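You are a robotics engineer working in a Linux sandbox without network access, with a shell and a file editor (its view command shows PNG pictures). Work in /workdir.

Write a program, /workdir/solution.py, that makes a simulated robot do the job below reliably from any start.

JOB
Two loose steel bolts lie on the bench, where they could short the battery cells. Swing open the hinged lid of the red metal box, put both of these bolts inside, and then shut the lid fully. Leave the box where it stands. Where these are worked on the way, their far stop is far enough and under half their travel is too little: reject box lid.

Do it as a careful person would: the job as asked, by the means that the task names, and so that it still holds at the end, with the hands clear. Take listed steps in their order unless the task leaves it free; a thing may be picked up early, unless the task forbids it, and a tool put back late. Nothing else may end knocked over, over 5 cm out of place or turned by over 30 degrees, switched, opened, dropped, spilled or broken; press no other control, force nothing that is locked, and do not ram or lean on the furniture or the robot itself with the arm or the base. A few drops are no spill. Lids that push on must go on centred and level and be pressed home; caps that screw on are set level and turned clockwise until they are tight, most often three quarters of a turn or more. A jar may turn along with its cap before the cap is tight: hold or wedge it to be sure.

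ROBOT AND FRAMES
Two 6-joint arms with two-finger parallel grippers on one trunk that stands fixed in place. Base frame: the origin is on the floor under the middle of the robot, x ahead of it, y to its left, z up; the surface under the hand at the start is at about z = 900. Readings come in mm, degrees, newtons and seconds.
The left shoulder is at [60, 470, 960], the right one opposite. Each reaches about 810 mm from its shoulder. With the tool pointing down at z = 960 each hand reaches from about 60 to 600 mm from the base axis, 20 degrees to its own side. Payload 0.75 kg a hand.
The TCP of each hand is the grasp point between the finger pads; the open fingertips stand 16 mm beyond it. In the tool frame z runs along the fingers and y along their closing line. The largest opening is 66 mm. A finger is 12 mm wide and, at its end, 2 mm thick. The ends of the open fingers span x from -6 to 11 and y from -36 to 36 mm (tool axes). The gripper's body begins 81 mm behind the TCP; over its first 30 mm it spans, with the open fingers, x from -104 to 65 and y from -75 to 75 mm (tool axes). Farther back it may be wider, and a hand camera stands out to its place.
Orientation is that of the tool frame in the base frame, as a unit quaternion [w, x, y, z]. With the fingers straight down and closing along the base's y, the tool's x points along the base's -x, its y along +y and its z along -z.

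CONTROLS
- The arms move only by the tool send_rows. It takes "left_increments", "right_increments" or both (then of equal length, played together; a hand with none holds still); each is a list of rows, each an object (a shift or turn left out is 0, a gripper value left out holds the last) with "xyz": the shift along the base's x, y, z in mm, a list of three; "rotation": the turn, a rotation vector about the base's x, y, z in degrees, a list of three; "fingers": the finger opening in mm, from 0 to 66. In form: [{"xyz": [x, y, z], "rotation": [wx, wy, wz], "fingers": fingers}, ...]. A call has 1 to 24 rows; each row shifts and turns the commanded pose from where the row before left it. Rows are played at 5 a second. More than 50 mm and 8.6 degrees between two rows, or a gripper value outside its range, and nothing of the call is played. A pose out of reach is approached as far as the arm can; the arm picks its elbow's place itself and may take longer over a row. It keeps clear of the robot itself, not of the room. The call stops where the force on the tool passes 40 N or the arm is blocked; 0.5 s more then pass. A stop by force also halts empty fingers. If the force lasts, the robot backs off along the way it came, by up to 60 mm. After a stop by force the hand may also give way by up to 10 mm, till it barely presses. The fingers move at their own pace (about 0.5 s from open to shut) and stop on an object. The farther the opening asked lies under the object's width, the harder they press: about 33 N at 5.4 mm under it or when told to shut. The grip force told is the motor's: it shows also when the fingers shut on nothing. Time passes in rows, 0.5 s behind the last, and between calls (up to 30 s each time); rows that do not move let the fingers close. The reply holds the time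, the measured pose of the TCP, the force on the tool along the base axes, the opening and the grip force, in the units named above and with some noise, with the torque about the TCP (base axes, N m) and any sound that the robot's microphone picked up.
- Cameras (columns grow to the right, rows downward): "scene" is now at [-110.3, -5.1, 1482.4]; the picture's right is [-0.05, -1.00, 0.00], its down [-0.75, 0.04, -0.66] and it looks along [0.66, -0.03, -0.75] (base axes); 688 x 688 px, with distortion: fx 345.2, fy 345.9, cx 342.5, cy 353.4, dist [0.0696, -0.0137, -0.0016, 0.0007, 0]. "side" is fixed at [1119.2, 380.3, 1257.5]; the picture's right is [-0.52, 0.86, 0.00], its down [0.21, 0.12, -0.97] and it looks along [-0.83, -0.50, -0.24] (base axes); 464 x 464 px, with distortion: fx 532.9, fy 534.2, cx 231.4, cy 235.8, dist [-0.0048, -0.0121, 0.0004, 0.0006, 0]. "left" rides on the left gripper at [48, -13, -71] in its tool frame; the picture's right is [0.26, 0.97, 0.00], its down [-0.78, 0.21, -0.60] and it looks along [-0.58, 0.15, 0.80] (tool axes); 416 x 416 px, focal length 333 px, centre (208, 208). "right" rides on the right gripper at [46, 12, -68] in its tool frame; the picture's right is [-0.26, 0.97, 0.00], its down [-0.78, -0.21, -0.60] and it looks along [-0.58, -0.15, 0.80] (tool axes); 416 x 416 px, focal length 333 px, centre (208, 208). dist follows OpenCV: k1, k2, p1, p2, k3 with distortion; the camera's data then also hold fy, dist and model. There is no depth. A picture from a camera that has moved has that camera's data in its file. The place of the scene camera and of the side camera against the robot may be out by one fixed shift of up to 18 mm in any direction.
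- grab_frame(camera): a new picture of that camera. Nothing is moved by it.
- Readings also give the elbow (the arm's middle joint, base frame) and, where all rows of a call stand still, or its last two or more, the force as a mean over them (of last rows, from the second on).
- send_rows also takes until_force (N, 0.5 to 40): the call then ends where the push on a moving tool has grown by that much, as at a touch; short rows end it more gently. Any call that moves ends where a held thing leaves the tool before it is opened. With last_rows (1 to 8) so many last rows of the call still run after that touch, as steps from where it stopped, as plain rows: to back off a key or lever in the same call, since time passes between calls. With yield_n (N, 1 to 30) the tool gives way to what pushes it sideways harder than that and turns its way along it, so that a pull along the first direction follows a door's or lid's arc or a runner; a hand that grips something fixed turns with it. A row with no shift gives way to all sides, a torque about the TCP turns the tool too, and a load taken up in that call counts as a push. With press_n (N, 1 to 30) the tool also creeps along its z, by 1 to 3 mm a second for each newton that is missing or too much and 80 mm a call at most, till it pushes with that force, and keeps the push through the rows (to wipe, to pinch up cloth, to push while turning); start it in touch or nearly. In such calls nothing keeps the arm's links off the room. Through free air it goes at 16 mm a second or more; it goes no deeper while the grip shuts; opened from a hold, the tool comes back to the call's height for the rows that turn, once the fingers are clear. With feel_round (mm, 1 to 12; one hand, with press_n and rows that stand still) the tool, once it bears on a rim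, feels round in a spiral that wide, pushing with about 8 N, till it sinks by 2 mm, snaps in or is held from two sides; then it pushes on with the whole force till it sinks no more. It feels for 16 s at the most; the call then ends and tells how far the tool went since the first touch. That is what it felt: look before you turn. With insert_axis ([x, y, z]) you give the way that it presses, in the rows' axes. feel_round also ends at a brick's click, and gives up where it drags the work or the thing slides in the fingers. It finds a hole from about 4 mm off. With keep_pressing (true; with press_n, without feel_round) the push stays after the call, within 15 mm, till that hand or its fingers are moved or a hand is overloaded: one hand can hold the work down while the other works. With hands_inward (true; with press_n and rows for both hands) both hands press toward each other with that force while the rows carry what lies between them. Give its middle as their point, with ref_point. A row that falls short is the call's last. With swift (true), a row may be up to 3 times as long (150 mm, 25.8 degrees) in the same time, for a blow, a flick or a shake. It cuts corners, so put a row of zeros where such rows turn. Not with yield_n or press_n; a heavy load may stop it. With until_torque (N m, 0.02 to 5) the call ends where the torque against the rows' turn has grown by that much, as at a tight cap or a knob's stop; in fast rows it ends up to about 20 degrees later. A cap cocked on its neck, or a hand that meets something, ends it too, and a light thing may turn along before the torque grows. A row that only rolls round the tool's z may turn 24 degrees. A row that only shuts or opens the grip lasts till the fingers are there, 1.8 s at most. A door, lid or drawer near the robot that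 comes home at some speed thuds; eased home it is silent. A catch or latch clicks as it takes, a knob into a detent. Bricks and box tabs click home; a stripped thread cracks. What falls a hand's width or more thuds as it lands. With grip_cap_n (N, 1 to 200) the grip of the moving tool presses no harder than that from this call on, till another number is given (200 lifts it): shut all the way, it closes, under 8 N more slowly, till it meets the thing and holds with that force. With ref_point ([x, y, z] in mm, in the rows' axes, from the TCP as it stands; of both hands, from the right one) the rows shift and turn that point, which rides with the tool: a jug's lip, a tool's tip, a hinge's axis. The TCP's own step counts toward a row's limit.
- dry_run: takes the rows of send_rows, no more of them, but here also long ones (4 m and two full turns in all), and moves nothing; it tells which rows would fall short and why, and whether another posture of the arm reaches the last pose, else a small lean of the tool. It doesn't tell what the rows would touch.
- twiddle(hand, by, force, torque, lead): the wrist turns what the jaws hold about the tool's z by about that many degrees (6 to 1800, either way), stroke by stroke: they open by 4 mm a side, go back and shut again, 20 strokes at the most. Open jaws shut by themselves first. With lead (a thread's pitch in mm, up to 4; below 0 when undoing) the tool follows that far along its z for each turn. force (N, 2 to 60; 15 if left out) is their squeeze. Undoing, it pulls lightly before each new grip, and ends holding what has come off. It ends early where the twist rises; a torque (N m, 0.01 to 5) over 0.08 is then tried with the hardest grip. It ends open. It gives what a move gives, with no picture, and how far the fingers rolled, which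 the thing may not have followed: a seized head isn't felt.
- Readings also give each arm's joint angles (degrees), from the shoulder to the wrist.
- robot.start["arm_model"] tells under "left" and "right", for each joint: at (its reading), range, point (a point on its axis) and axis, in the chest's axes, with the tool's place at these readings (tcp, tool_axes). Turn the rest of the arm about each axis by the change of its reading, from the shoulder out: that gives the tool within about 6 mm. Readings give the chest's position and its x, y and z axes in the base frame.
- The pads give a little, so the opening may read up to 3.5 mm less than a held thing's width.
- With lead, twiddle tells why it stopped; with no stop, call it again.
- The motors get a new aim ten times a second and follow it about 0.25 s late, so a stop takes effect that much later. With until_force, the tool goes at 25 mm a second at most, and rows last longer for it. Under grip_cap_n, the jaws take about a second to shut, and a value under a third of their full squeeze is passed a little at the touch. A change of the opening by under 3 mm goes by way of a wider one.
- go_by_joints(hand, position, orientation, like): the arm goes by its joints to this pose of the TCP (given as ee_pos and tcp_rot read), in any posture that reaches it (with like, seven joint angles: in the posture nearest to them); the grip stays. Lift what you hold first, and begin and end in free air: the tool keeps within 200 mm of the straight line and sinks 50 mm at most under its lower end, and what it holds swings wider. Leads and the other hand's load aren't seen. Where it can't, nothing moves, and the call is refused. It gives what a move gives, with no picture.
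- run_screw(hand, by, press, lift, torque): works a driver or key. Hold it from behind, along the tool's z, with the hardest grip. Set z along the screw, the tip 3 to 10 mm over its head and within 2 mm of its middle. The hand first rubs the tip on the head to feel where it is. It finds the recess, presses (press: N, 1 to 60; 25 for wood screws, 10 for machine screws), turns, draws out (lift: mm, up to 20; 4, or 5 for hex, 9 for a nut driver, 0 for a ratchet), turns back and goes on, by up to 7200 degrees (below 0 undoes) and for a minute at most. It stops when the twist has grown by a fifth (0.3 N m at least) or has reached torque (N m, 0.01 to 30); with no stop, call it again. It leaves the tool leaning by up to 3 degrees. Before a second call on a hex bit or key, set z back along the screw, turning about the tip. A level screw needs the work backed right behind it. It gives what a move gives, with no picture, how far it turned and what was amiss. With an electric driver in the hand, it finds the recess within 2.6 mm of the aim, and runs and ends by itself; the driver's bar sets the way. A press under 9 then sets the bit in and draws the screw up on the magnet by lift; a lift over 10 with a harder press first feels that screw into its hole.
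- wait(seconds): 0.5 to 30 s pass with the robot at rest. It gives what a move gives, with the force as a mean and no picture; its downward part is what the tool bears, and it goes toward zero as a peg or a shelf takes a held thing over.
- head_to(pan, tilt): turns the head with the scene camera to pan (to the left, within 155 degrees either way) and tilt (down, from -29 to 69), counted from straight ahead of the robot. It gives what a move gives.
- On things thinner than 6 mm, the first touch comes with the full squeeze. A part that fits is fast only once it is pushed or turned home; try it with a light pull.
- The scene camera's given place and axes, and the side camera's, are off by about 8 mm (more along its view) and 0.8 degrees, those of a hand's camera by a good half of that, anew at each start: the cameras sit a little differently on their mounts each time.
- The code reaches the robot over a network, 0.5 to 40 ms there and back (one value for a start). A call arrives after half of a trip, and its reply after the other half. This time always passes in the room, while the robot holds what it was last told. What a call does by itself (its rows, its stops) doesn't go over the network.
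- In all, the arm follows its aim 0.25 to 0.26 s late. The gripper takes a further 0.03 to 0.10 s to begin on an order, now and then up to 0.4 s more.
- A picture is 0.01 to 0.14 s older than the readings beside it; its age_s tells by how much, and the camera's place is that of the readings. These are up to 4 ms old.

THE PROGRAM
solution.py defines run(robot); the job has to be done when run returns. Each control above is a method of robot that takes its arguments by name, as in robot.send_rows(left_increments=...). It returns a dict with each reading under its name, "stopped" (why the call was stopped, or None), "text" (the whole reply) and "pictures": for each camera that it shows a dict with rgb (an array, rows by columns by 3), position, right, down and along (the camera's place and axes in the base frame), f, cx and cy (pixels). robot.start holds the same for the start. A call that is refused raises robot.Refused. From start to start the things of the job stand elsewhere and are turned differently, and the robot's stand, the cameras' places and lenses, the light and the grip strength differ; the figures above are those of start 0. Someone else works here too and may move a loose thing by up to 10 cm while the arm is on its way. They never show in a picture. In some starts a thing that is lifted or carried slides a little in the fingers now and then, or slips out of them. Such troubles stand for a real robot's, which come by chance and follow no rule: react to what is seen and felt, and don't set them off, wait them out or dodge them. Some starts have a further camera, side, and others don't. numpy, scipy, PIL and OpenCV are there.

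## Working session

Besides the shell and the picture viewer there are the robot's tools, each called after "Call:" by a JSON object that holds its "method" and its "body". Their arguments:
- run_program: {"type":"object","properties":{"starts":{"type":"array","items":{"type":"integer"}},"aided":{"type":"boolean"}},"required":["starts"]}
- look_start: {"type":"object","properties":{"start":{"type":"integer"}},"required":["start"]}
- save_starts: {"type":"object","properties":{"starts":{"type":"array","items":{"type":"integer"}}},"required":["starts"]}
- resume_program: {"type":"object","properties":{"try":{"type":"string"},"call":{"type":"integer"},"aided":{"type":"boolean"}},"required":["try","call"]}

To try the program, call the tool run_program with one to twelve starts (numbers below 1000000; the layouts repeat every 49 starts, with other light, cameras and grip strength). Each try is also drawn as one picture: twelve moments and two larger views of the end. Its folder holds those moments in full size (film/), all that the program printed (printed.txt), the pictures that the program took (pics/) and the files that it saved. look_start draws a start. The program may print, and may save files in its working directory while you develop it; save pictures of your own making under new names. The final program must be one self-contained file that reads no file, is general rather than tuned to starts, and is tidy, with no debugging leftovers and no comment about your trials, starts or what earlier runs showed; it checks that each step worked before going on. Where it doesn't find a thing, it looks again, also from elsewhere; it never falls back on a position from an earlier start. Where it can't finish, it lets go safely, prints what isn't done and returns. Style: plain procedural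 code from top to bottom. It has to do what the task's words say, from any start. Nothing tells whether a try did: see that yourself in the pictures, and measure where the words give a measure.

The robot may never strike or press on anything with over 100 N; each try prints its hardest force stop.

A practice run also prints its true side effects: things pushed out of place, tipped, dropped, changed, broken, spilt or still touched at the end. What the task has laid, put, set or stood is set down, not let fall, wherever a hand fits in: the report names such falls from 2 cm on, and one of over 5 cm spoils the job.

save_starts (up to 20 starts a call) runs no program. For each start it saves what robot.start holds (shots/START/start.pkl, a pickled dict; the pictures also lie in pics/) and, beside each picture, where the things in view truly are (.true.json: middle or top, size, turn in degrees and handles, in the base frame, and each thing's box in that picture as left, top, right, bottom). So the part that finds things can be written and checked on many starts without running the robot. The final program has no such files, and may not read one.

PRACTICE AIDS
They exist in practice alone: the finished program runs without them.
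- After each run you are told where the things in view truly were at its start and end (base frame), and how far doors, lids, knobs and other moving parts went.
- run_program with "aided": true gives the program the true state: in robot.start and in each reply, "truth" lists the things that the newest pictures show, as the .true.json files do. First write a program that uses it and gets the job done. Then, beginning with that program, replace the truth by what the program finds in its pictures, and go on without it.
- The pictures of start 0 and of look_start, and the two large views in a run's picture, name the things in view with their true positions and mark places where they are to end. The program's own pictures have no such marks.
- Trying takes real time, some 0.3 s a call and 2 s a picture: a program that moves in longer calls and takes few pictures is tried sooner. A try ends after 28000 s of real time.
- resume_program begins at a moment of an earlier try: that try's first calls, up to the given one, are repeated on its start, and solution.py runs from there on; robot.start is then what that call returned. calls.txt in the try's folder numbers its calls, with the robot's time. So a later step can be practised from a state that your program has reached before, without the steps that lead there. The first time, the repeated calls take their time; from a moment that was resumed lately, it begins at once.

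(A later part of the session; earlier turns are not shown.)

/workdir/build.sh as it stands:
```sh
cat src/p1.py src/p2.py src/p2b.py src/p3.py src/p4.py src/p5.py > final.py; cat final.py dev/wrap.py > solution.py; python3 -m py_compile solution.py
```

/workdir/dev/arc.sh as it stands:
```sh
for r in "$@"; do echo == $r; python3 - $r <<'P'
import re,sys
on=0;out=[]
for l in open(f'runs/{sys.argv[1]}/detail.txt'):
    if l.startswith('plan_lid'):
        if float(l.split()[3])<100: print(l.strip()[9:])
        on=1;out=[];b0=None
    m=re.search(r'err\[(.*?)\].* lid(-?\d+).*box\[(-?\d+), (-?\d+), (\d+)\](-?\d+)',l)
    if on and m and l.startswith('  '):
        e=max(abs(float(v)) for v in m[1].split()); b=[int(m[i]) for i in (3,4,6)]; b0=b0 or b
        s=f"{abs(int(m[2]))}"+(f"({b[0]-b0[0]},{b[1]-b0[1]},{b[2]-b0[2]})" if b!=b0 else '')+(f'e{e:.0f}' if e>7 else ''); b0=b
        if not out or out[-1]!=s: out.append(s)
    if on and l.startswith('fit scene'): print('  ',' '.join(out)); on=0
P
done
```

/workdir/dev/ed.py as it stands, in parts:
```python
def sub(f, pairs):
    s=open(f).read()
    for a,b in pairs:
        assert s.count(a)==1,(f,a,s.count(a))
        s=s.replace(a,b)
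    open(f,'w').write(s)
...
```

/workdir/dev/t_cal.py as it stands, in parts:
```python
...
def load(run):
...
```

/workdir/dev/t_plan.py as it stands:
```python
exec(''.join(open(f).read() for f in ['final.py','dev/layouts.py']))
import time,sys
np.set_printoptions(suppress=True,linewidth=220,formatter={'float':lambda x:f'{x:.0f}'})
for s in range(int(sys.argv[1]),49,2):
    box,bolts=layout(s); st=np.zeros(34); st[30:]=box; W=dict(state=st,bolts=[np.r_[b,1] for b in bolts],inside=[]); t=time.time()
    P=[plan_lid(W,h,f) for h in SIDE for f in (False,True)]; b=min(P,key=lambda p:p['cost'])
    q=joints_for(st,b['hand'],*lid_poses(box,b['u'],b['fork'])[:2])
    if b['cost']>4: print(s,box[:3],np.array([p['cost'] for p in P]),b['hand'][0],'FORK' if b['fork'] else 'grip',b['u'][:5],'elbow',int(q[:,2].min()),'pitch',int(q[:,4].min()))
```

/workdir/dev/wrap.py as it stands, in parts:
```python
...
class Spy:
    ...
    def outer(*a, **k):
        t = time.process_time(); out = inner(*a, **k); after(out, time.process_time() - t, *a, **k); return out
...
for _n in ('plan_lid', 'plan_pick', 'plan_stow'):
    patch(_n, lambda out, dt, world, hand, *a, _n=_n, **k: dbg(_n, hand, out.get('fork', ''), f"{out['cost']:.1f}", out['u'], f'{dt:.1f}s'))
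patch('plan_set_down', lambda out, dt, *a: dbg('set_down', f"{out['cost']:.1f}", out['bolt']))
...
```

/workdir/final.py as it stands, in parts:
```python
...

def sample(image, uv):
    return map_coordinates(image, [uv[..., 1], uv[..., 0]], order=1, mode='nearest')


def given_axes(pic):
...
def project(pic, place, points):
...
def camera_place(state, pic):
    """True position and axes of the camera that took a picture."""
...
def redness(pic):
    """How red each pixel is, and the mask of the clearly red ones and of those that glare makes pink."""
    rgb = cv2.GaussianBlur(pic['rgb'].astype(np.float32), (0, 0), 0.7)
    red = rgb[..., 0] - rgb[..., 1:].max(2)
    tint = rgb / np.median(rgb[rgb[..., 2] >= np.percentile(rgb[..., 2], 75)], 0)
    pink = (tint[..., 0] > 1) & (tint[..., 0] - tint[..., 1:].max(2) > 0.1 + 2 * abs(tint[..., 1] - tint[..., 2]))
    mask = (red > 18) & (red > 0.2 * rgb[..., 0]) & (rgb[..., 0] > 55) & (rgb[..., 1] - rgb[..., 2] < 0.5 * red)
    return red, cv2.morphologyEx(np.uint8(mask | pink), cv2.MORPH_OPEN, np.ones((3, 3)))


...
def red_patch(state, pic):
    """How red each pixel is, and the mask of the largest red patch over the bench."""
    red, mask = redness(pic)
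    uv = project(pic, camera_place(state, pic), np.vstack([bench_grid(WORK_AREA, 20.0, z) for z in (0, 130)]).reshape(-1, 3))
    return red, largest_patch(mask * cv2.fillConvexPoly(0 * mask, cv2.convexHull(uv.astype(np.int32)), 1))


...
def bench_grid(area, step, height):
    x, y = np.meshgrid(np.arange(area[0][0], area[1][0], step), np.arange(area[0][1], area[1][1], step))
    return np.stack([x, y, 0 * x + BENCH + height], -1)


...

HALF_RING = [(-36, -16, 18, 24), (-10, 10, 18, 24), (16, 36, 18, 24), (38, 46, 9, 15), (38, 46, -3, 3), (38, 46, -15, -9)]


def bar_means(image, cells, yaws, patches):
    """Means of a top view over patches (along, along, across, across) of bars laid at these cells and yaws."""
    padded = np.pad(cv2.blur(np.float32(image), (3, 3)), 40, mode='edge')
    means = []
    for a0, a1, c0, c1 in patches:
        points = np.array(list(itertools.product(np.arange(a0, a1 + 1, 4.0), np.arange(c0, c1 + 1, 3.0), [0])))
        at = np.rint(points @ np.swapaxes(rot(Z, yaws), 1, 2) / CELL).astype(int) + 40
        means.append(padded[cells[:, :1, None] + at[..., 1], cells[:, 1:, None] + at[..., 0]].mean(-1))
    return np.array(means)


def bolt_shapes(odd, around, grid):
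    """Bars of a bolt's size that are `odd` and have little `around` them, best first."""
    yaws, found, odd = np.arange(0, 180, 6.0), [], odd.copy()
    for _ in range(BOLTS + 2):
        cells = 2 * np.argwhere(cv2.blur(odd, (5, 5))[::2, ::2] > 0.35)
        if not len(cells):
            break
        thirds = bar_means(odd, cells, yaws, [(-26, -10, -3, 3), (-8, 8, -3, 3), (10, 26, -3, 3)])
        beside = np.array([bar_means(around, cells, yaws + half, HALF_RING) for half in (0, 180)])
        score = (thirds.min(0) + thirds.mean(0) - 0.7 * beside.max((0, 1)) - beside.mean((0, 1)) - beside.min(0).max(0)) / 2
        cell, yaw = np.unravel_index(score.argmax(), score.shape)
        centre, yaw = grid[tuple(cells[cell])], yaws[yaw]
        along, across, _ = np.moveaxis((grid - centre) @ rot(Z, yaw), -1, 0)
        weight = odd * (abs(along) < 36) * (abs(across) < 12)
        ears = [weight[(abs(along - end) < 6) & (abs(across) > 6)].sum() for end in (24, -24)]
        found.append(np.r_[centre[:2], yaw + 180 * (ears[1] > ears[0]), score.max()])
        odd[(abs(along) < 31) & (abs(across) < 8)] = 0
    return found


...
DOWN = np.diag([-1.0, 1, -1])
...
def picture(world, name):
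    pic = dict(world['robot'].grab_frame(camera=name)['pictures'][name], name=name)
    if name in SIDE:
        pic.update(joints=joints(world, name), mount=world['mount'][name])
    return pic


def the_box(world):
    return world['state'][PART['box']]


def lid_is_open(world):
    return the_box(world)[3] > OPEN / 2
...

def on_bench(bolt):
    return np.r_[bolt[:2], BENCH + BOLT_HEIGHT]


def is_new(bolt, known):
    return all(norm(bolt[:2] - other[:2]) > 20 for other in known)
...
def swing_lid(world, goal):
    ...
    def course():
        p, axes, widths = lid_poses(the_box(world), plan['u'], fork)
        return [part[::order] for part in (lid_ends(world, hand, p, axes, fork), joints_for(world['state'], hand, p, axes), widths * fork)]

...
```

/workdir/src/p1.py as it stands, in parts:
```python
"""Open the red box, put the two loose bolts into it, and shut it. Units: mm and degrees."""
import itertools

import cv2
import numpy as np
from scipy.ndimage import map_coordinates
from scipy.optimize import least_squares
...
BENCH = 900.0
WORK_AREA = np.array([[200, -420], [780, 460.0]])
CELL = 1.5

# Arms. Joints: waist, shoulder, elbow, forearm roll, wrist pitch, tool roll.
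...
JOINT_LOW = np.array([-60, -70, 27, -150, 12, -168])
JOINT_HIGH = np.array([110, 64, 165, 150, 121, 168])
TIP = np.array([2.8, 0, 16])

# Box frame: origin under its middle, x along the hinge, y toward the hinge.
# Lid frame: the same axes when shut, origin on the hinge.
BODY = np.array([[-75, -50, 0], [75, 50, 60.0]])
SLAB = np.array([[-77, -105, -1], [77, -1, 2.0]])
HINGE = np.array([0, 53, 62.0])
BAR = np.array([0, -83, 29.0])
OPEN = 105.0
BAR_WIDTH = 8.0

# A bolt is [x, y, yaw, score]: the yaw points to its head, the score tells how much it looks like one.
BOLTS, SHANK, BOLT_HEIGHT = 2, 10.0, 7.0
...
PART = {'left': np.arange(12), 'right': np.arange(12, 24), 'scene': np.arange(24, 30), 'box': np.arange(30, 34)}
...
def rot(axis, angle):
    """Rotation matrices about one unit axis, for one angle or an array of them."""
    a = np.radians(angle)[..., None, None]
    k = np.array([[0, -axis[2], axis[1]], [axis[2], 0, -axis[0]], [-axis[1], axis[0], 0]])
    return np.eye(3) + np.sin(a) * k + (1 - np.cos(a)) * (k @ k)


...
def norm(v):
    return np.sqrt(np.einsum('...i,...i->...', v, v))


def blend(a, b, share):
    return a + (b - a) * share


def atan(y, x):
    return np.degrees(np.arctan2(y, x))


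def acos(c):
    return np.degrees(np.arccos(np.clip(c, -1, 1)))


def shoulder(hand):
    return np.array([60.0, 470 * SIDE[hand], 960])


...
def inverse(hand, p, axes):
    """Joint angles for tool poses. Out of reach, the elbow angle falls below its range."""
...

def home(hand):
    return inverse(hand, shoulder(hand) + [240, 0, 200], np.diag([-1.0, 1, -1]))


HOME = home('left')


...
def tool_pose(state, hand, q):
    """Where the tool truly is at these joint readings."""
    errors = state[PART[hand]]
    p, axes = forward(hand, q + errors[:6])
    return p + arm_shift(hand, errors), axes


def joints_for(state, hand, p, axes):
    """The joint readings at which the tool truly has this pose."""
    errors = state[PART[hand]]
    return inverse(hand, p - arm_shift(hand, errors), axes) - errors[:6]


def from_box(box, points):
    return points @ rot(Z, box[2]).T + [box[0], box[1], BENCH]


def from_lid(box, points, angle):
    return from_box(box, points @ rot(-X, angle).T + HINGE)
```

Call:
{"method": "run_program", "body": {"starts": [21,31,43,34], "aided": true}}

```text
start 21: the program ran to its end; ended at 220 s after 73 calls; force stops 0; side effects: none; picture: runs/015_start21/film.png
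truly, at the start (base frame, mm): reject box lid middle [485.0, -129.0, 965.0], turned to -0.0 degrees (shut 0.0, open 105.0); bolt middle [520.0, 68.0, 909.0], turned 134.0 degrees; reject box middle [488.0, -129.0, 930.0], turned -97.0 degrees; bolt middle [491.0, 158.0, 909.0], turned -123.0 degrees; cleaning sponge middle [625.0, -315.0, 916.0]
truly, at the end (base frame, mm): reject box lid middle [495.0, -128.0, 965.0], turned to -0.0 degrees (shut 0.0, open 105.0); bolt middle [520.0, 68.0, 909.0], turned 134.0 degrees; reject box middle [498.0, -129.0, 930.0], turned -95.0 degrees; bolt middle [491.0, 158.0, 909.0], turned -123.0 degrees; cleaning sponge middle [625.0, -315.0, 916.0]
truly, parts that move: reject box lid turns from 0 (shut) to 105 (open) degrees: -0 at the start, -0 to 105 on the way, -0 at the end; contact arm turns from 0 (shut) to 108 (open) degrees: 108 at the start, 108 to 108 on the way, 108 at the end; mode dial turns from -55 (shut) to 55 (open) degrees: -0 at the start, -0 to -0 on the way, -0 at the end; start button slides from 0 (shut) to 4 (open) mm: -0 at the start, -0 to -0 on the way, -0 at the end; analyser power switch turns from 9 (shut) to -9 (open) degrees: 9 at the start, 9 to 9 on the way, 9 at the end; spray bottle trigger turns from 0 (shut) to 20 (open) degrees: -0 at the start, -0 to -0 on the way, -0 at the end
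Both bolts are in the box and the lid is shut.
NOTES  cpu 51

start 31: the program ran to its end; ended at 228 s after 75 calls; force stops 0; side effects: none; picture: runs/015_start31/film.png
truly, at the start (base frame, mm): reject box lid middle [542.0, -94.0, 965.0], turned to -0.0 degrees (shut 0.0, open 105.0); bolt middle [490.0, 81.0, 909.0], turned -18.0 degrees; reject box middle [545.0, -95.0, 930.0], turned -109.0 degrees; bolt middle [483.0, 242.0, 909.0], turned 54.0 degrees; cleaning sponge middle [625.0, -265.0, 916.0]
truly, at the end (base frame, mm): reject box lid middle [551.0, -96.0, 965.0], turned to -0.0 degrees (shut 0.0, open 105.0); bolt middle [490.0, 81.0, 909.0], turned -18.0 degrees; reject box middle [554.0, -97.0, 930.0], turned -106.0 degrees; bolt middle [483.0, 242.0, 909.0], turned 54.0 degrees; bench scale tare button middle [594.0, -695.0, 919.0], slid to -0.0 (shut 0.0, open 2.0); start button middle [700.0, -503.0, 955.0], slid to -0.0 (shut 0.0, open 4.0); upper bench drawer middle [445.0, 400.0, 745.0], slid to 0.0 (shut 0.0, open 290.0)
truly, parts that move: reject box lid turns from 0 (shut) to 105 (open) degrees: -0 at the start, -0 to 105 on the way, -0 at the end; upper bench drawer slides from 0 (shut) to 290 (open) mm: 0 at the start, 0 to 0 on the way, 0 at the end; start button slides from 0 (shut) to 4 (open) mm: -0 at the start, -0 to -0 on the way, -0 at the end; contact arm turns from 0 (shut) to 108 (open) degrees: 108 at the start, 108 to 108 on the way, 108 at the end; mode dial turns from -55 (shut) to 55 (open) degrees: -0 at the start, -0 to -0 on the way, -0 at the end; air valve turns from 90 (shut) to 0 (open) degrees: 0 at the start, 0 to 0 on the way, 0 at the end; spray bottle trigger turns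 from 0 (shut) to 20 (open) degrees: -0 at the start, -0 to -0 on the way, -0 at the end; analyser power switch turns from 9 (shut) to -9 (open) degrees: 9 at the start, 9 to 9 on the way, 9 at the end
Both bolts are in the box and the lid is shut.
NOTES  cpu 48

start 43: the program ran to its end; ended at 211 s after 74 calls; force stops 0; side effects: none; picture: runs/015_start43/film.png
truly, at the start (base frame, mm): reject box lid middle [550.0, 88.0, 965.0], turned to -0.0 degrees (shut 0.0, open 105.0); bolt middle [393.0, 111.0, 909.0], turned 90.0 degrees; reject box middle [553.0, 89.0, 930.0], turned -71.0 degrees; bolt middle [322.0, 207.0, 909.0], turned -3.0 degrees; start button middle [650.0, -503.0, 955.0], slid to -0.0 (shut 0.0, open 4.0); bench scale tare button middle [544.0, -695.0, 919.0], slid to -0.0 (shut 0.0, open 2.0); mode dial middle [660.0, -435.0, 962.0], turned to -0.0 degrees (shut -55.0, open 55.0); cleaning sponge middle [575.0, -265.0, 916.0]; upper bench drawer middle [395.0, 400.0, 745.0], slid to 0.0 (shut 0.0, open 290.0); bench scale middle [630.0, -640.0, 909.0], turned -90.0 degrees
truly, at the end (base frame, mm): reject box lid middle [557.0, 88.0, 965.0], turned to -0.0 degrees (shut 0.0, open 105.0); bolt middle [393.0, 111.0, 909.0], turned 90.0 degrees; reject box middle [559.0, 89.0, 930.0], turned -71.0 degrees; bolt middle [322.0, 207.0, 909.0], turned -3.0 degrees; start button middle [650.0, -503.0, 955.0], slid to -0.0 (shut 0.0, open 4.0); bench scale tare button middle [544.0, -695.0, 919.0], slid to -0.0 (shut 0.0, open 2.0); mode dial middle [660.0, -435.0, 962.0], turned to -0.0 degrees (shut -55.0, open 55.0); cleaning sponge middle [575.0, -265.0, 916.0]; air valve middle [652.0, 600.0, 954.0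], turned to 0.0 degrees (shut 90.0, open 0.0); upper bench drawer middle [395.0, 400.0, 745.0], slid to 0.0 (shut 0.0, open 290.0)
truly, parts that move: reject box lid turns from 0 (shut) to 105 (open) degrees: -0 at the start, -0 to 105 on the way, -0 at the end; start button slides from 0 (shut) to 4 (open) mm: -0 at the start, -0 to -0 on the way, -0 at the end; bench scale tare button slides from 0 (shut) to 2 (open) mm: -0 at the start, -0 to -0 on the way, -0 at the end; mode dial turns from -55 (shut) to 55 (open) degrees: -0 at the start, -0 to -0 on the way, -0 at the end; upper bench drawer slides from 0 (shut) to 290 (open) mm: 0 at the start, 0 to 0 on the way, 0 at the end; air valve turns from 90 (shut) to 0 (open) degrees: 0 at the start, 0 to 0 on the way, 0 at the end; lift down button slides from 0 (shut) to 4 (open) mm: -0 at the start, -0 to -0 on the way, -0 at the end
Both bolts are in the box and the lid is shut.
NOTES  cpu 51

start 34: the program ran to its end; ended at 231 s after 75 calls; force stops 0; side effects: none; picture: runs/015_start34/film.png
truly, at the start (base frame, mm): reject box lid middle [579.0, -95.0, 965.0], turned to -0.0 degrees (shut 0.0, open 105.0); bolt middle [566.0, 106.0, 909.0], turned 102.0 degrees; reject box middle [581.0, -93.0, 930.0], turned -35.0 degrees; bolt middle [487.0, 131.0, 909.0], turned -109.0 degrees
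truly, at the end (base frame, mm): reject box lid middle [581.0, -94.0, 965.0], turned to -0.0 degrees (shut 0.0, open 105.0); bolt middle [566.0, 106.0, 909.0], turned 102.0 degrees; reject box middle [582.0, -91.0, 930.0], turned -35.0 degrees; bolt middle [487.0, 131.0, 909.0], turned -109.0 degrees; bench scale tare button middle [594.0, -695.0, 919.0], slid to -0.0 (shut 0.0, open 2.0); start button middle [700.0, -503.0, 955.0], slid to -0.0 (shut 0.0, open 4.0); upper bench drawer middle [445.0, 400.0, 745.0], slid to 0.0 (shut 0.0, open 290.0)
truly, parts that move: reject box lid turns from 0 (shut) to 105 (open) degrees: -0 at the start, -0 to 105 on the way, -0 at the end; upper bench drawer slides from 0 (shut) to 290 (open) mm: 0 at the start, 0 to 0 on the way, 0 at the end; start button slides from 0 (shut) to 4 (open) mm: -0 at the start, -0 to -0 on the way, -0 at the end; bench scale tare button slides from 0 (shut) to 2 (open) mm: -0 at the start, -0 to -0 on the way, -0 at the end; contact arm turns from 0 (shut) to 108 (open) degrees: 108 at the start, 108 to 108 on the way, 108 at the end; mode dial turns from -55 (shut) to 55 (open) degrees: -0 at the start, -0 to -0 on the way, -0 at the end; spray bottle trigger turns from 0 (shut) to 20 (open) degrees: -0 at the start, -0 to -0 on the way, -0 at the end; analyser power switch turns from 9 (shut) to -9 (open) degrees: 9 at the start, 9 to 9 on the way, 9 at the end
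Both bolts are in the box and the lid is shut.
NOTES  cpu 52
```

```bash
cd /workdir && bash dev/arc.sh 015_start{21,31,43,34}
```

```text
== 015_start21
right True 8.9 [39.5 26.0 24.6 5.6 15.2 0.3 1.7] 0.9s
   0 105(9,0,2) 105
right True 9.1 [38.6 27.1 25.9 3.0 16.3 0.8 0.6] 0.8s
   105 0(1,0,0) 0
== 015_start31
right True 10.9 [39.3 26.0 28.3 14.9 20.8 0.7 5.9] 0.8s
   0 105(9,-2,3) 105
right True 11.2 [38.9 26.0 29.2 15.0 23.5 0.9 1.4] 0.8s
   105 0
== 015_start43
left True 11.1 [39.4 26.0 27.9 -15.1 -20.8 -0.8 -1.5] 0.9s
   0 105(6,0,0) 105
left True 11.4 [39.3 26.0 30.9 -12.5 -25.7 -0.6 -2.4] 0.8s
   105 0
== 015_start34
left False 32.4 [-47.7 -74.0 -60.6 -55.5 2.2 -0.8 -6.3] 1.8s
right True 16.7 [37.2 31.7 46.0 -8.9 -14.3 0.1 0.5] 0.8s
   0 105(1,1,0) 105
left False 32.7 [-48.8 -69.6 -58.9 -54.5 1.1 -0.6 -7.8] 1.8s
right True 16.8 [36.5 31.1 46.0 -9.7 -8.2 0.3 -0.7] 0.9s
   105 0(0,1,0) 0
```

```bash
cd /workdir && cp final.py dev/final_before_tidy.py && grep -n "^# ------" src/*.py && python3 - <<'E'
exec(open('dev/ed.py').read())
sub('src/p1.py',[
('"""Open the red box, put the two loose bolts into it, and shut it. Units: mm and degrees."""',
 '''"""Open the red box, put the two loose bolts into it, and shut it.

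The box is found by its red outline, which also tells how the arms and cameras truly stand against their
readings. Each move is planned against the box as last seen, and each step is checked by grip or picture.
Units: mm and degrees.
"""'''),
("OPEN = 105.0\nBAR_WIDTH = 8.0\n","BAR_WIDTH = 8.0\nOPEN = 105.0\n"),
("CELL = 1.5\n","# Size of a pixel in the views of the bench from above.\nCELL = 1.5\n"),
("TIP = np.array([2.8, 0, 16])\n","TIP = np.array([2.8, 0, 16])\nDOWN = np.diag([-1.0, 1, -1])\n"),
('''def home(hand):
    return inverse(hand, shoulder(hand) + [240, 0, 200], np.diag([-1.0, 1, -1]))


HOME = home('left')
''',"HOME = inverse('left', shoulder('left') + [240, 0, 200], DOWN)\n"),
])
sub('src/p2.py',[
("""    pink = (tint""","""    pink = (tint"""),
])
sub('src/p2b.py',[
("""HALF_RING = [(-36, -16, 18, 24), (-10, 10, 18, 24), (16, 36, 18, 24), (38, 46, 9, 15), (38, 46, -3, 3), (38, 46, -15, -9)]


""",""),
("[(-26, -10, -3, 3), (-8, 8, -3, 3), (10, 26, -3, 3)]","THIRDS"),
('"""Means of a top view over patches (along, along, across, across) of bars laid at these cells and yaws."""','"""Means of a top view over patches of bars laid at these cells and yaws."""'),
("        score = (thirds.min(0) + thirds.mean(0) - 0.7 * beside.max((0, 1)) - beside.mean((0, 1)) - beside.min(0).max(0)) / 2\n",
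 "        crowded = 0.7 * beside.max((0, 1)) + beside.mean((0, 1)) + beside.min(0).max(0)\n        score = (thirds.min(0) + thirds.mean(0) - crowded) / 2\n"),
("    uv = project(pic, camera_place(state, pic), np.vstack([bench_grid(WORK_AREA, 20.0, z) for z in (0, 130)]).reshape(-1, 3))\n",
 "    space = np.vstack([bench_grid(WORK_AREA, 20.0, z) for z in (0, 130)]).reshape(-1, 3)\n    uv = project(pic, camera_place(state, pic), space)\n"),
])
sub('src/p2.py',[("\n\n\ndef sample(","""
# Patches on a bolt and beside it: from and to along it, from and to across it.
THIRDS = [(-26, -10, -3, 3), (-8, 8, -3, 3), (10, 26, -3, 3)]
HALF_RING = [(-36, -16, 18, 24), (-10, 10, 18, 24), (16, 36, 18, 24),
             (38, 46, 9, 15), (38, 46, -3, 3), (38, 46, -15, -9)]


def sample(""")])
E
cat > src/p3.py <<'E'


# ---------------------------------------------------------------- planning

# Points on the four edges of each shut finger, in the tool frame.
FINGER_POINTS = np.array([[np.interp(z, [-55, -4, 16], xs), side * (1e-3 + np.interp(z, [-60, -40, 16], ys)), z]
                          for z in (16, 9, 2, -6, -14, -22, -31, -40, -50, -60, -70)
                          for xs in ([-20, -8.8, -2.1], [35, 12.6, 7.9])
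                          for side in (-1, 1) for ys in ([0, 0, 0], [23, 21, 1])])
# Rail, camera, camera bracket and wrist as balls: x, y, z, radius. A held bolt (a load) is given likewise.
HAND_BALLS = np.array([[x, y, -95, 16] for x in (-7, 12) for y in np.linspace(-65, 65, 7)]
                      + [[55, y, -81, 12] for y in (-14, 14)] + [[40, 0, -100, 14]]
                      + [[-84, y, -116, 22] for y in (-8, 8)] + [[-50, 0, -130, 22]]
                      + [[0, 0, z, 33] for z in (-135, -165, -195)])
HOOK_WIDTH, PICK_WIDTH, FREE_WIDTH = 56.0, 48.0, 28.0
LID_ANGLES = np.array([0, 0, 10, 20, 30, 40, 52, 62, 72, 82, 92, OPEN])
# The joint motion that raises the hand: one degree at the shoulder.
LIFT = np.array([0, -1.0, 0, 0, 0, 0])
# Plans that cost more than HOPELESS break a limit; up to BARELY they break just one, and by little.
HOPELESS, BARELY = 100.0, 160.0


def the_box(world):
    return world['state'][PART['box']]


def on_bench(bolt):
    return np.r_[bolt[:2], BENCH + BOLT_HEIGHT]


def without(bolts, bolt):
    return [other for other in bolts if norm(other[:2] - bolt[:2]) > 8]


def block_distance(points, low, high):
    d = np.maximum(np.float32(low) - points, points - np.float32(high))
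    return norm(np.maximum(d, 0)) + np.minimum(np.maximum(np.maximum(d[..., 0], d[..., 1]), d[..., 2]), 0)


def wall_distance(points):
    hollow = block_distance(points, BODY[0] + [2, 2, -99], BODY[1] + [-2, -2, 99])
    return np.maximum(block_distance(points, *BODY), -hollow)


def clearance(world, p, axes, width, angle=None, load=None, at_handle=False):
    """Least gap between the hand, with what it holds, and bench, box, lid and loose bolts."""
    box = the_box(world)
    origin, frame = from_box(box, 0 * Z), rot(Z, box[2])
    fingers = np.c_[FINGER_POINTS, np.zeros(len(FINGER_POINTS))]
    balls = np.vstack([fingers, HAND_BALLS] + ([] if load is None else [load]))
    spread = np.zeros((len(balls), 3))
    spread[:len(fingers), 1] = np.sign(fingers[:, 1]) / 2
    local = np.float32(balls[:, :3] + spread * np.asarray(width)[..., None, None])
    points = local @ np.float32(np.swapaxes(axes, -1, -2) @ frame) + np.float32((p - origin) @ frame)[..., None, :]
    on_lid = (points - np.float32(HINGE)) @ np.float32(rot(-X, box[3] if angle is None else angle))
    gap = np.minimum(wall_distance(points), block_distance(on_lid, *SLAB))
    if not at_handle:
        gap = np.minimum(gap, block_distance(on_lid, [-39, BAR[1] - 4, 0], BAR + [39, 4, 4]))
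    for bolt, give in [(bolt, 0) for bolt in world['bolts']] + [(bolt, 11) for bolt in world['inside']]:
        on_bolt = (points - np.float32((np.r_[bolt[:2], BENCH] - origin) @ frame)) @ np.float32(rot(Z, bolt[2] - box[2]))
        gap = np.minimum(gap, block_distance(on_bolt, [-26, -6, 0], [26, 6, 14]) + give)
    height = (points[..., len(fingers):len(fingers) + len(HAND_BALLS), 2] - HAND_BALLS[:, 3]).min(-1)
    return np.minimum((gap - balls[:, 3]).min(-1), height / 3)


def sight_gap(world, target, rays):
    """How near to the box's walls or lid each ray from a point passes."""
    box = the_box(world)
    points = (target + rays[..., None, :] * np.arange(30, 260, 6)[:, None] - from_box(box, 0 * Z)) @ rot(Z, box[2])
    lid = block_distance((points - HINGE) @ rot(-X, box[3]), *SLAB)
    return np.minimum(wall_distance(points), lid).min(-1)


def excess(amount, scale):
    """A cost that is nil up to an amount of zero, and one at the scale."""
    return (np.maximum(amount, 0) / scale) ** 2


def gap_cost(gap, wanted, least):
    return excess(wanted - gap, 3) + np.where(gap < least, HOPELESS + 5 * (least - gap), 0)


def posture_cost(q):
    """Small for easy postures, larger near a straight elbow or wrist, hopeless beyond a joint's range."""
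    beyond = np.maximum(np.maximum(JOINT_LOW - q, q - JOINT_HIGH), 0).sum(-1)
    strain = excess(62 - q[..., 2], 14) + excess(30 - q[..., 4], 12) + (q[..., 3] / 90) ** 2
    return np.where(beyond > 0, HOPELESS + 3 * beyond, 0) + strain


def search(cost, bounds, size=100):
    """The parameters of least cost within their bounds, by differential evolution."""
    rng = np.random.default_rng(0)
    low, high = np.transpose(bounds)
    tries = rng.uniform(low, high, (12 * size, len(low)))
    costs = cost(tries)
    for generation in range(120):
        order = np.argsort(costs)[:size]
        tries, costs = tries[order], costs[order]
        if costs[size // 3] < 1.05 * costs[0] + 0.3 < HOPELESS or costs[0] > HOPELESS + 3000 / (generation + 1):
            break
        good, one, other = (tries[rng.integers(0, n, size)] for n in (size // 6, size, size))
        more = np.clip(tries + rng.uniform(0.3, 0.9, (size, 1)) * (good - tries + one - other), low, high)
        new = cost(more)
        tries, costs = np.where((new < costs)[:, None], more, tries), np.minimum(new, costs)
    return tries[costs.argmin()], costs.min()


def leaning(yaw, across, along, flip=0):
    """Tool axes that point down, leaned across and along a level line, the fingers closing across that line."""
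    return rot(Z, yaw) @ rot(X, across) @ rot(Y, along) @ DOWN @ rot(Z, 180.0 * (np.asarray(flip) > 0))


def way_in(world, hand, p, axes, back, rise):
    """Joint angles on the way down to a pose, from `rise` above it and `back` behind it along the fingers."""
    goal = joints_for(world['state'], hand, p, axes)
    above = joints_for(world['state'], hand, p - axes[..., 2] * np.asarray(back)[..., None], axes)
    above = above + LIFT * np.degrees(rise / norm(p - shoulder(hand)))[..., None]
    return blend(goal[..., None, :], above[..., None, :], np.array([1, 0.7, 0.4, 0.18, 0])[:, None])


def way_cost(world, hand, way, width, wanted, least, angle=None, load=None):
    gap = clearance(world, *tool_pose(world['state'], hand, way), width, angle, load)
    return posture_cost(way).max(-1) + gap_cost(gap.min(-1), wanted, least) + 2 * np.maximum(least - gap, 0).sum(-1)


def plan_view(world, hand, target, distance, near, unlike=(), slant=25):
    """Joint angles from which the hand camera sees a point, close to `near` and turned unlike earlier views."""
    position, mount = world['mount'][hand]
    ray = mount @ [0, -0.26, 0.966]

    def pose(u):
        axes = leaning(u[..., 0], u[..., 1], u[..., 2])
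        return target - (axes @ (position + ray * u[..., 3:])[..., None])[..., 0], axes

    def cost(u):
        p, axes = pose(u)
        q, back = joints_for(world['state'], hand, p, axes), -axes @ ray
        total = posture_cost(q) + gap_cost(clearance(world, p, axes, 66), 45, 25) + gap_cost(p[:, 2] - BENCH, 70, 40)
        total += np.minimum(acos(back[:, 2]) / slant, 5 + acos(back[:, 2]) / 40) ** 2
        total += ((u[:, 3] - distance) / 40) ** 2 + (norm(q - near) / 80) ** 2 + excess(p[:, 0] - target[0], 30)
        if target[2] < BENCH + 20:
            total += gap_cost(sight_gap(world, target, back) / 3, 12, 1)
        for other in unlike:
            total += 12 * np.exp(-(norm(q - other) / 75) ** 2)
        return total

    # Yaw, two leans, distance.
    u, least = search(cost, [(-180, 180), (-80, 80), (-80, 80), (distance - 20, distance + 220)])
    return joints_for(world['state'], hand, *pose(u)), least


def pinch_position(spot, axes, width):
    """TCP position at which the fingers stand round a shank lying at a spot, the lower tip on the bench."""
    slant = abs(axes[..., 2, :])
    depth = (BOLT_HEIGHT - 5 * slant[..., :1] - SHANK / 2 * slant[..., 1:2]) / slant[..., 2:]
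    height = BENCH + BOLT_HEIGHT + (width - SHANK) / 2 * slant[..., 1:2]
    return spot[..., :2] @ np.eye(2, 3) + Z * height - axes @ TIP + axes[..., 2] * depth


def plan_pick(world, hand, bolt, tilts=(-52, 52), flips=(-1, 1), angle=None):
    """How to take a bolt by its shank. The fingers may meet it askew; shutting turns it square to them."""
    others = dict(world, bolts=without(world['bolts'], bolt))
    spot = on_bench(bolt) - 3 * rot(Z, bolt[2])[:, 0]

    def tool_axes(u):
        return leaning(bolt[2] + u[..., 0] + 180 * (u[..., 3] > 0), u[..., 1], u[..., 2])

    def way(u):
        axes = tool_axes(u)
        return way_in(world, hand, pinch_position(spot, axes, PICK_WIDTH - u[..., 5:]), axes, u[..., 4], 70)

    def cost(u):
        q = way(u)
        total = way_cost(others, hand, q, PICK_WIDTH - u[:, 5:], 14, 2, angle) + excess(45 - q[:, -1, 2], 3)
        return total + norm(u / [16, 10, 30, 9, 40, 8]) ** 2

    # Turn against the bolt, two leans, side of the hand, straight run in, narrowing of the fingers.
    u, least = search(cost, [(-45, 45), (-25, 25), tilts, flips, (0, 70), (0, 18)], 50)
    p, axes = pinch_position(spot, tool_axes(u), SHANK), tool_axes(u)
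    line = spot + np.outer([-22, -10, 3, 16, 28], rot(Z, bolt[2] + u[0])[:, 0])
    return {'hand': hand, 'cost': least, 'tilt': u[2], 'flip': u[3], 'width': PICK_WIDTH - u[5], 'way': way(u),
            'shut': joints_for(world['state'], hand, p, axes), 'load': np.c_[(line - p) @ axes, [6, 6, 6, 6, 9]]}


def plan_set_down(world, pick, taker):
    """Where and how to lay a held bolt on bare bench, in easy reach of the taker and clear of the open lid."""
    hand, box = pick['hand'], the_box(world)
    crowd = np.array([box[:2], from_lid(box, BAR, OPEN)[:2]] + [bolt[:2] for bolt in world['bolts']])
    berths = [190, 160] + [90] * len(world['bolts'])

    def way(u):
        axes = leaning(u[..., 2], u[..., 3], pick['tilt'])
        return way_in(world, hand, pinch_position(u, axes, SHANK), axes, 0, 70)

    def cost(u):
        out = u[:, :2] - shoulder(taker)[:2]
        askew = np.sin(np.radians(atan(out[:, 1], out[:, 0]) - u[:, 2]))
        room = sample(world['room'], (u[:, :2] - WORK_AREA[0]) / CELL)
        total = way_cost(world, hand, way(u), FREE_WIDTH, 14, 3, load=pick['load']) + (u[:, 3] / 8) ** 2
        total += excess(norm(out) + 70 * abs(askew) - 570, 20) + 2 * askew ** 2 + gap_cost(room / 5, 16, 8)
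        return total + excess(berths - norm(u[:, None, :2] - crowd), 20).sum(1)

    # Place, yaw, lean across the bolt.
    u, least = search(cost, [*WORK_AREA.T, (-180, 180), (-20, 20)])
    return {'cost': least, 'way': way(u), 'bolt': np.r_[u[:3], 1]}


def plan_stow(world, hand, load, thorough=True):
    """How to bring a held bolt as near to the floor of the open box as the hand fits."""
    lowest = np.vstack([load, [[x, y, TIP[2], 0] for x in (-2, 8) for y in (-FREE_WIDTH / 2, FREE_WIDTH / 2)]])
    middle = load[len(load) // 2, :3]

    def way_and_fall(u):
        axes = leaning(u[..., 3], u[..., 4], u[..., 5])
        below = (axes[..., 2, :] @ (lowest[:, :3] - middle).T - lowest[:, 3]).min(-1)
        centre = from_box(the_box(world), u[..., :3]) - Z * below[..., None]
        return way_in(world, hand, centre - axes @ middle, axes, u[..., 6], 90), centre[..., 2] - BENCH - 2 - BOLT_HEIGHT

    def cost(u):
        way, fall = way_and_fall(u)
        total = way_cost(world, hand, way, FREE_WIDTH, 13, 4, OPEN, load) + (HOPELESS + 3 * (fall - 42)) * (fall > 42)
        return total + (total < HOPELESS) * ((fall / 7) ** 2 + norm(u / [90, 50, 99, np.inf, 40, 60, 60]) ** 2)

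    # Place in the box frame, yaw, two leans, straight run in.
    bounds = [(-62, 62), (-38, 38), (4, 45), (-180, 180), (-60, 60), (-70, 70), (0, 70)]
    u, least = search(cost, bounds)
    if thorough and least > 12:
        u, least = min((u, least), search(cost, bounds, 250), key=lambda result: result[1])
    return {'cost': least, 'way': way_and_fall(u)[0]}


def fork_course(slope):
    """Middle of the fingertips in the lid frame (y, z) and their opening, for the hand's slopes against the lid.

    One finger first lifts the handle bar from below. The fingers narrow as the lid comes into line with
    them, and then draw back from the bar, so that the lid's free edge rides between them.
    """
    sin, cos = np.sin(np.radians(slope)), np.cos(np.radians(slope))
    narrowed, drawn = np.interp(slope, [-22, -3], [0, 1]), np.interp(slope, [3, 13], [0, 1])
    bite, slack = np.interp(LID_ANGLES, [72, OPEN], [21, 12]), np.interp(LID_ANGLES, [72, 92], [13, 21])
    snug = np.minimum((slack + blend(35, bite, drawn) * abs(sin / cos)) / cos, 66)
    width = blend(HOOK_WIDTH, snug, narrowed)
    under, short = 12 + width / 2, 16 * (np.arange(len(LID_ANGLES)) == 0)
    at_bar = np.array([BAR[1] + 15 * cos + under * sin - short, BAR[2] + 15 * sin - under * cos])
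    at_edge = np.array([SLAB[0, 1] + bite + width / 2 * sin, bite / 2 * sin / cos])
    return (*blend(at_bar, at_edge, drawn), width)


def lid_poses(box, u, fork):
    """Tool poses and finger openings along the lid's arc, with the fingers as a fork or gripping the handle."""
    t = LID_ANGLES / OPEN
    across = u[..., :3] @ np.array([(1 - t) ** 2, 2 * t * (1 - t), t ** 2])
    axes = leaning(box[2], across, u[..., 3:4] + u[..., 4:5] * t, u[..., 5:6])
    if fork:
        y, z, width = fork_course(LID_ANGLES + across - 90)
    else:
        y, z, width = (np.full_like(across, value) for value in (BAR[1], BAR[2], BAR_WIDTH))
    on_lid = np.stack(np.broadcast_arrays(u[..., 6:], y, z), -1)[..., None]
    points = from_box(box, (rot(-X, LID_ANGLES) @ on_lid)[..., 0] + HINGE)
    return points - axes @ (TIP if fork else TIP - 13 * Z), axes, width


def lid_ends(world, hand, p, axes, fork):
    """The ways in to both ends of the lid's arc."""
    return way_in(world, hand, p[..., [0, -1], :], axes[..., [0, -1], :, :], 32, np.array([40, 10]) * fork)


def plan_lid(world, hand, fork):
    """How a hand can follow the lid all the way. The fork reaches farther; the grip is preferred."""
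    state = world['state']

    def fork_cost(u, p, axes, width, ends):
        total = gap_cost(clearance(world, p[:, 2:5], axes[:, 2:5], width[:, 2:5], OPEN).min(1), 14, 8)
        total += way_cost(world, hand, ends[:, 0], HOOK_WIDTH, 8, 3, angle=0)
        return total + ((u[:, 0] - 42) / 5) ** 2 + (u[:, 2] / 25) ** 2 + (u[:, 3] / 20) ** 2 + 6

    def grip_cost(u, p, axes, width, ends):
        gap = clearance(world, p[:, 3::3], axes[:, 3::3], width[:, 3::3], LID_ANGLES[3::3], at_handle=True)
        total = gap_cost(gap.min(1), 11, 5) + excess(axes[..., 2, 2].max(1) + 0.3, 0.15) + (u[:, 0] / 50) ** 2
        for end in (0, -1):
            gap = clearance(world, *tool_pose(state, hand, ends[:, end, ::2]), FREE_WIDTH, LID_ANGLES[end], None, True)
            total += gap_cost(gap.min(1), 9, 2)
        along = np.radians(u[:, 3:4] + u[:, 4:5] * [0, 1])
        toward_post = 9 / np.maximum(np.cos(along) - 0.27 * abs(np.sin(along)), 0.01) + np.sign(along) * u[:, 6:]
        return total + gap_cost(31 - toward_post.max(1), 10, -2)

    def cost(u):
        p, axes, width = lid_poses(the_box(world), u, fork)
        q, ends = joints_for(state, hand, p, axes), lid_ends(world, hand, p, axes, fork)
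        total = posture_cost(q).max(1) + posture_cost(ends[:, :, 0]).max(1) / 2
        total += (abs(np.diff(q, axis=1)).max((1, 2)) / 15) ** 2 + ((u[:, 0] + u[:, 2] - 2 * u[:, 1]) / 80) ** 2
        total += (u[:, 3] / 40) ** 2 + (u[:, 4] / 20) ** 2 + (u[:, 6] / 10) ** 2
        for end in (0, -1):
            leaving = tool_pose(state, hand, ends[:, end, :1] + np.outer([1.5, 3, 5], LIFT))
            gap = clearance(world, *leaving, HOOK_WIDTH if fork else FREE_WIDTH, LID_ANGLES[end])
            total += gap_cost(gap.min(1), 15, 6)
        return total + (fork_cost if fork else grip_cost)(u, p, axes, width, ends)

    # Lean across the hinge (shut, midway, open), lean along it and its change, side of the hand, place on the bar.
    leans = [(34, 45), (26, 55), (10, 46), (-35, 35)] if fork else [(-70, 70), (-110, 70), (-130, 10), (-72, 72)]
    u, least = search(cost, leans + [(-30, 30), (-1, 1), (-6, 6) if fork else (-16, 16)])
    return {'hand': hand, 'fork': fork, 'course': u, 'cost': least}

E
python3 - <<'E'
exec(open('dev/ed.py').read())
sub('src/p5.py',[
("def the_box(world):\n    return world['state'][PART['box']]\n\n\n",""),
("def on_bench(bolt):\n    return np.r_[bolt[:2], BENCH + BOLT_HEIGHT]\n\n\n",""),
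("plan['u']","plan['course']"),
])
sub('dev/wrap.py',[("out['u']","out.get('course', round(out.get('tilt', 0)))")])
E
sed -i "s/b\['u'\]/b['course']/g" dev/t_plan.py; bash build.sh; awk 'length>120{print FILENAME":"FNR": "$0}' src/p*.py
```

```text
src/p1.py:45:# ---------------------------------------------------------------- geometry
src/p2.py:2:# ---------------------------------------------------------------- seeing
src/p3.py:2:# ---------------------------------------------------------------- planning
src/p4.py:2:# ---------------------------------------------------------------- moving
src/p5.py:2:# ---------------------------------------------------------------- looking
src/p5.py:174:# ---------------------------------------------------------------- handling
src/p5.py:357:# ---------------------------------------------------------------- the job
src/p3.py:60:         on_bolt = (points - np.float32((np.r_[bolt[:2], BENCH] - origin) @ frame)) @ np.float32(rot(Z, bolt[2] - box[2]))
src/p3.py:217:         return way_in(world, hand, centre - axes @ middle, axes, u[..., 6], 90), centre[..., 2] - BENCH - 2 - BOLT_HEIGHT
src/p4.py:54:         rows += [{'xyz': (shift / parts).tolist(), 'rotation': (spin / parts).tolist(), 'fingers': arm['width']}] * parts
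src/p4.py:57:         world['reading'] = world['robot'].send_rows(grip_cap_n=arm['squeeze'], **{hand + '_increments': rows[first:first + 24]})
src/p4.py:85:         way, widths, pace = np.vstack([arm['aim'], rest[:, :6]]), np.r_[arm['width'], rest[:, 6]], max(np.min(pace) / 2, 3)
src/p4.py:125:     move(world, hand, [start + LIFT * first, goal + LIFT * last, goal], FAST, None if width is None else [world[hand]['width'], width, width])
src/p5.py:40:         here, opposite = (red_at_handle(pic, red, mask, camera_place(state, pic), the_box(world) + [0, 0, half, 0]) for half in (0, 180))
src/p5.py:86:     known, best = (overlap(mask, box_mask(pic, camera_place(world['state'], pic), box)) for box in (the_box(world), guesses[0]))
src/p5.py:161:             world['bolts'] = believed(world, bench_view(world['state'], pic, [spot[:2] - 170, spot[:2] + 170])[0], SURE)[:1]
src/p5.py:177:         return [part[::order] for part in (lid_ends(world, hand, p, axes, fork), joints_for(world['state'], hand, p, axes), widths * fork)]
```

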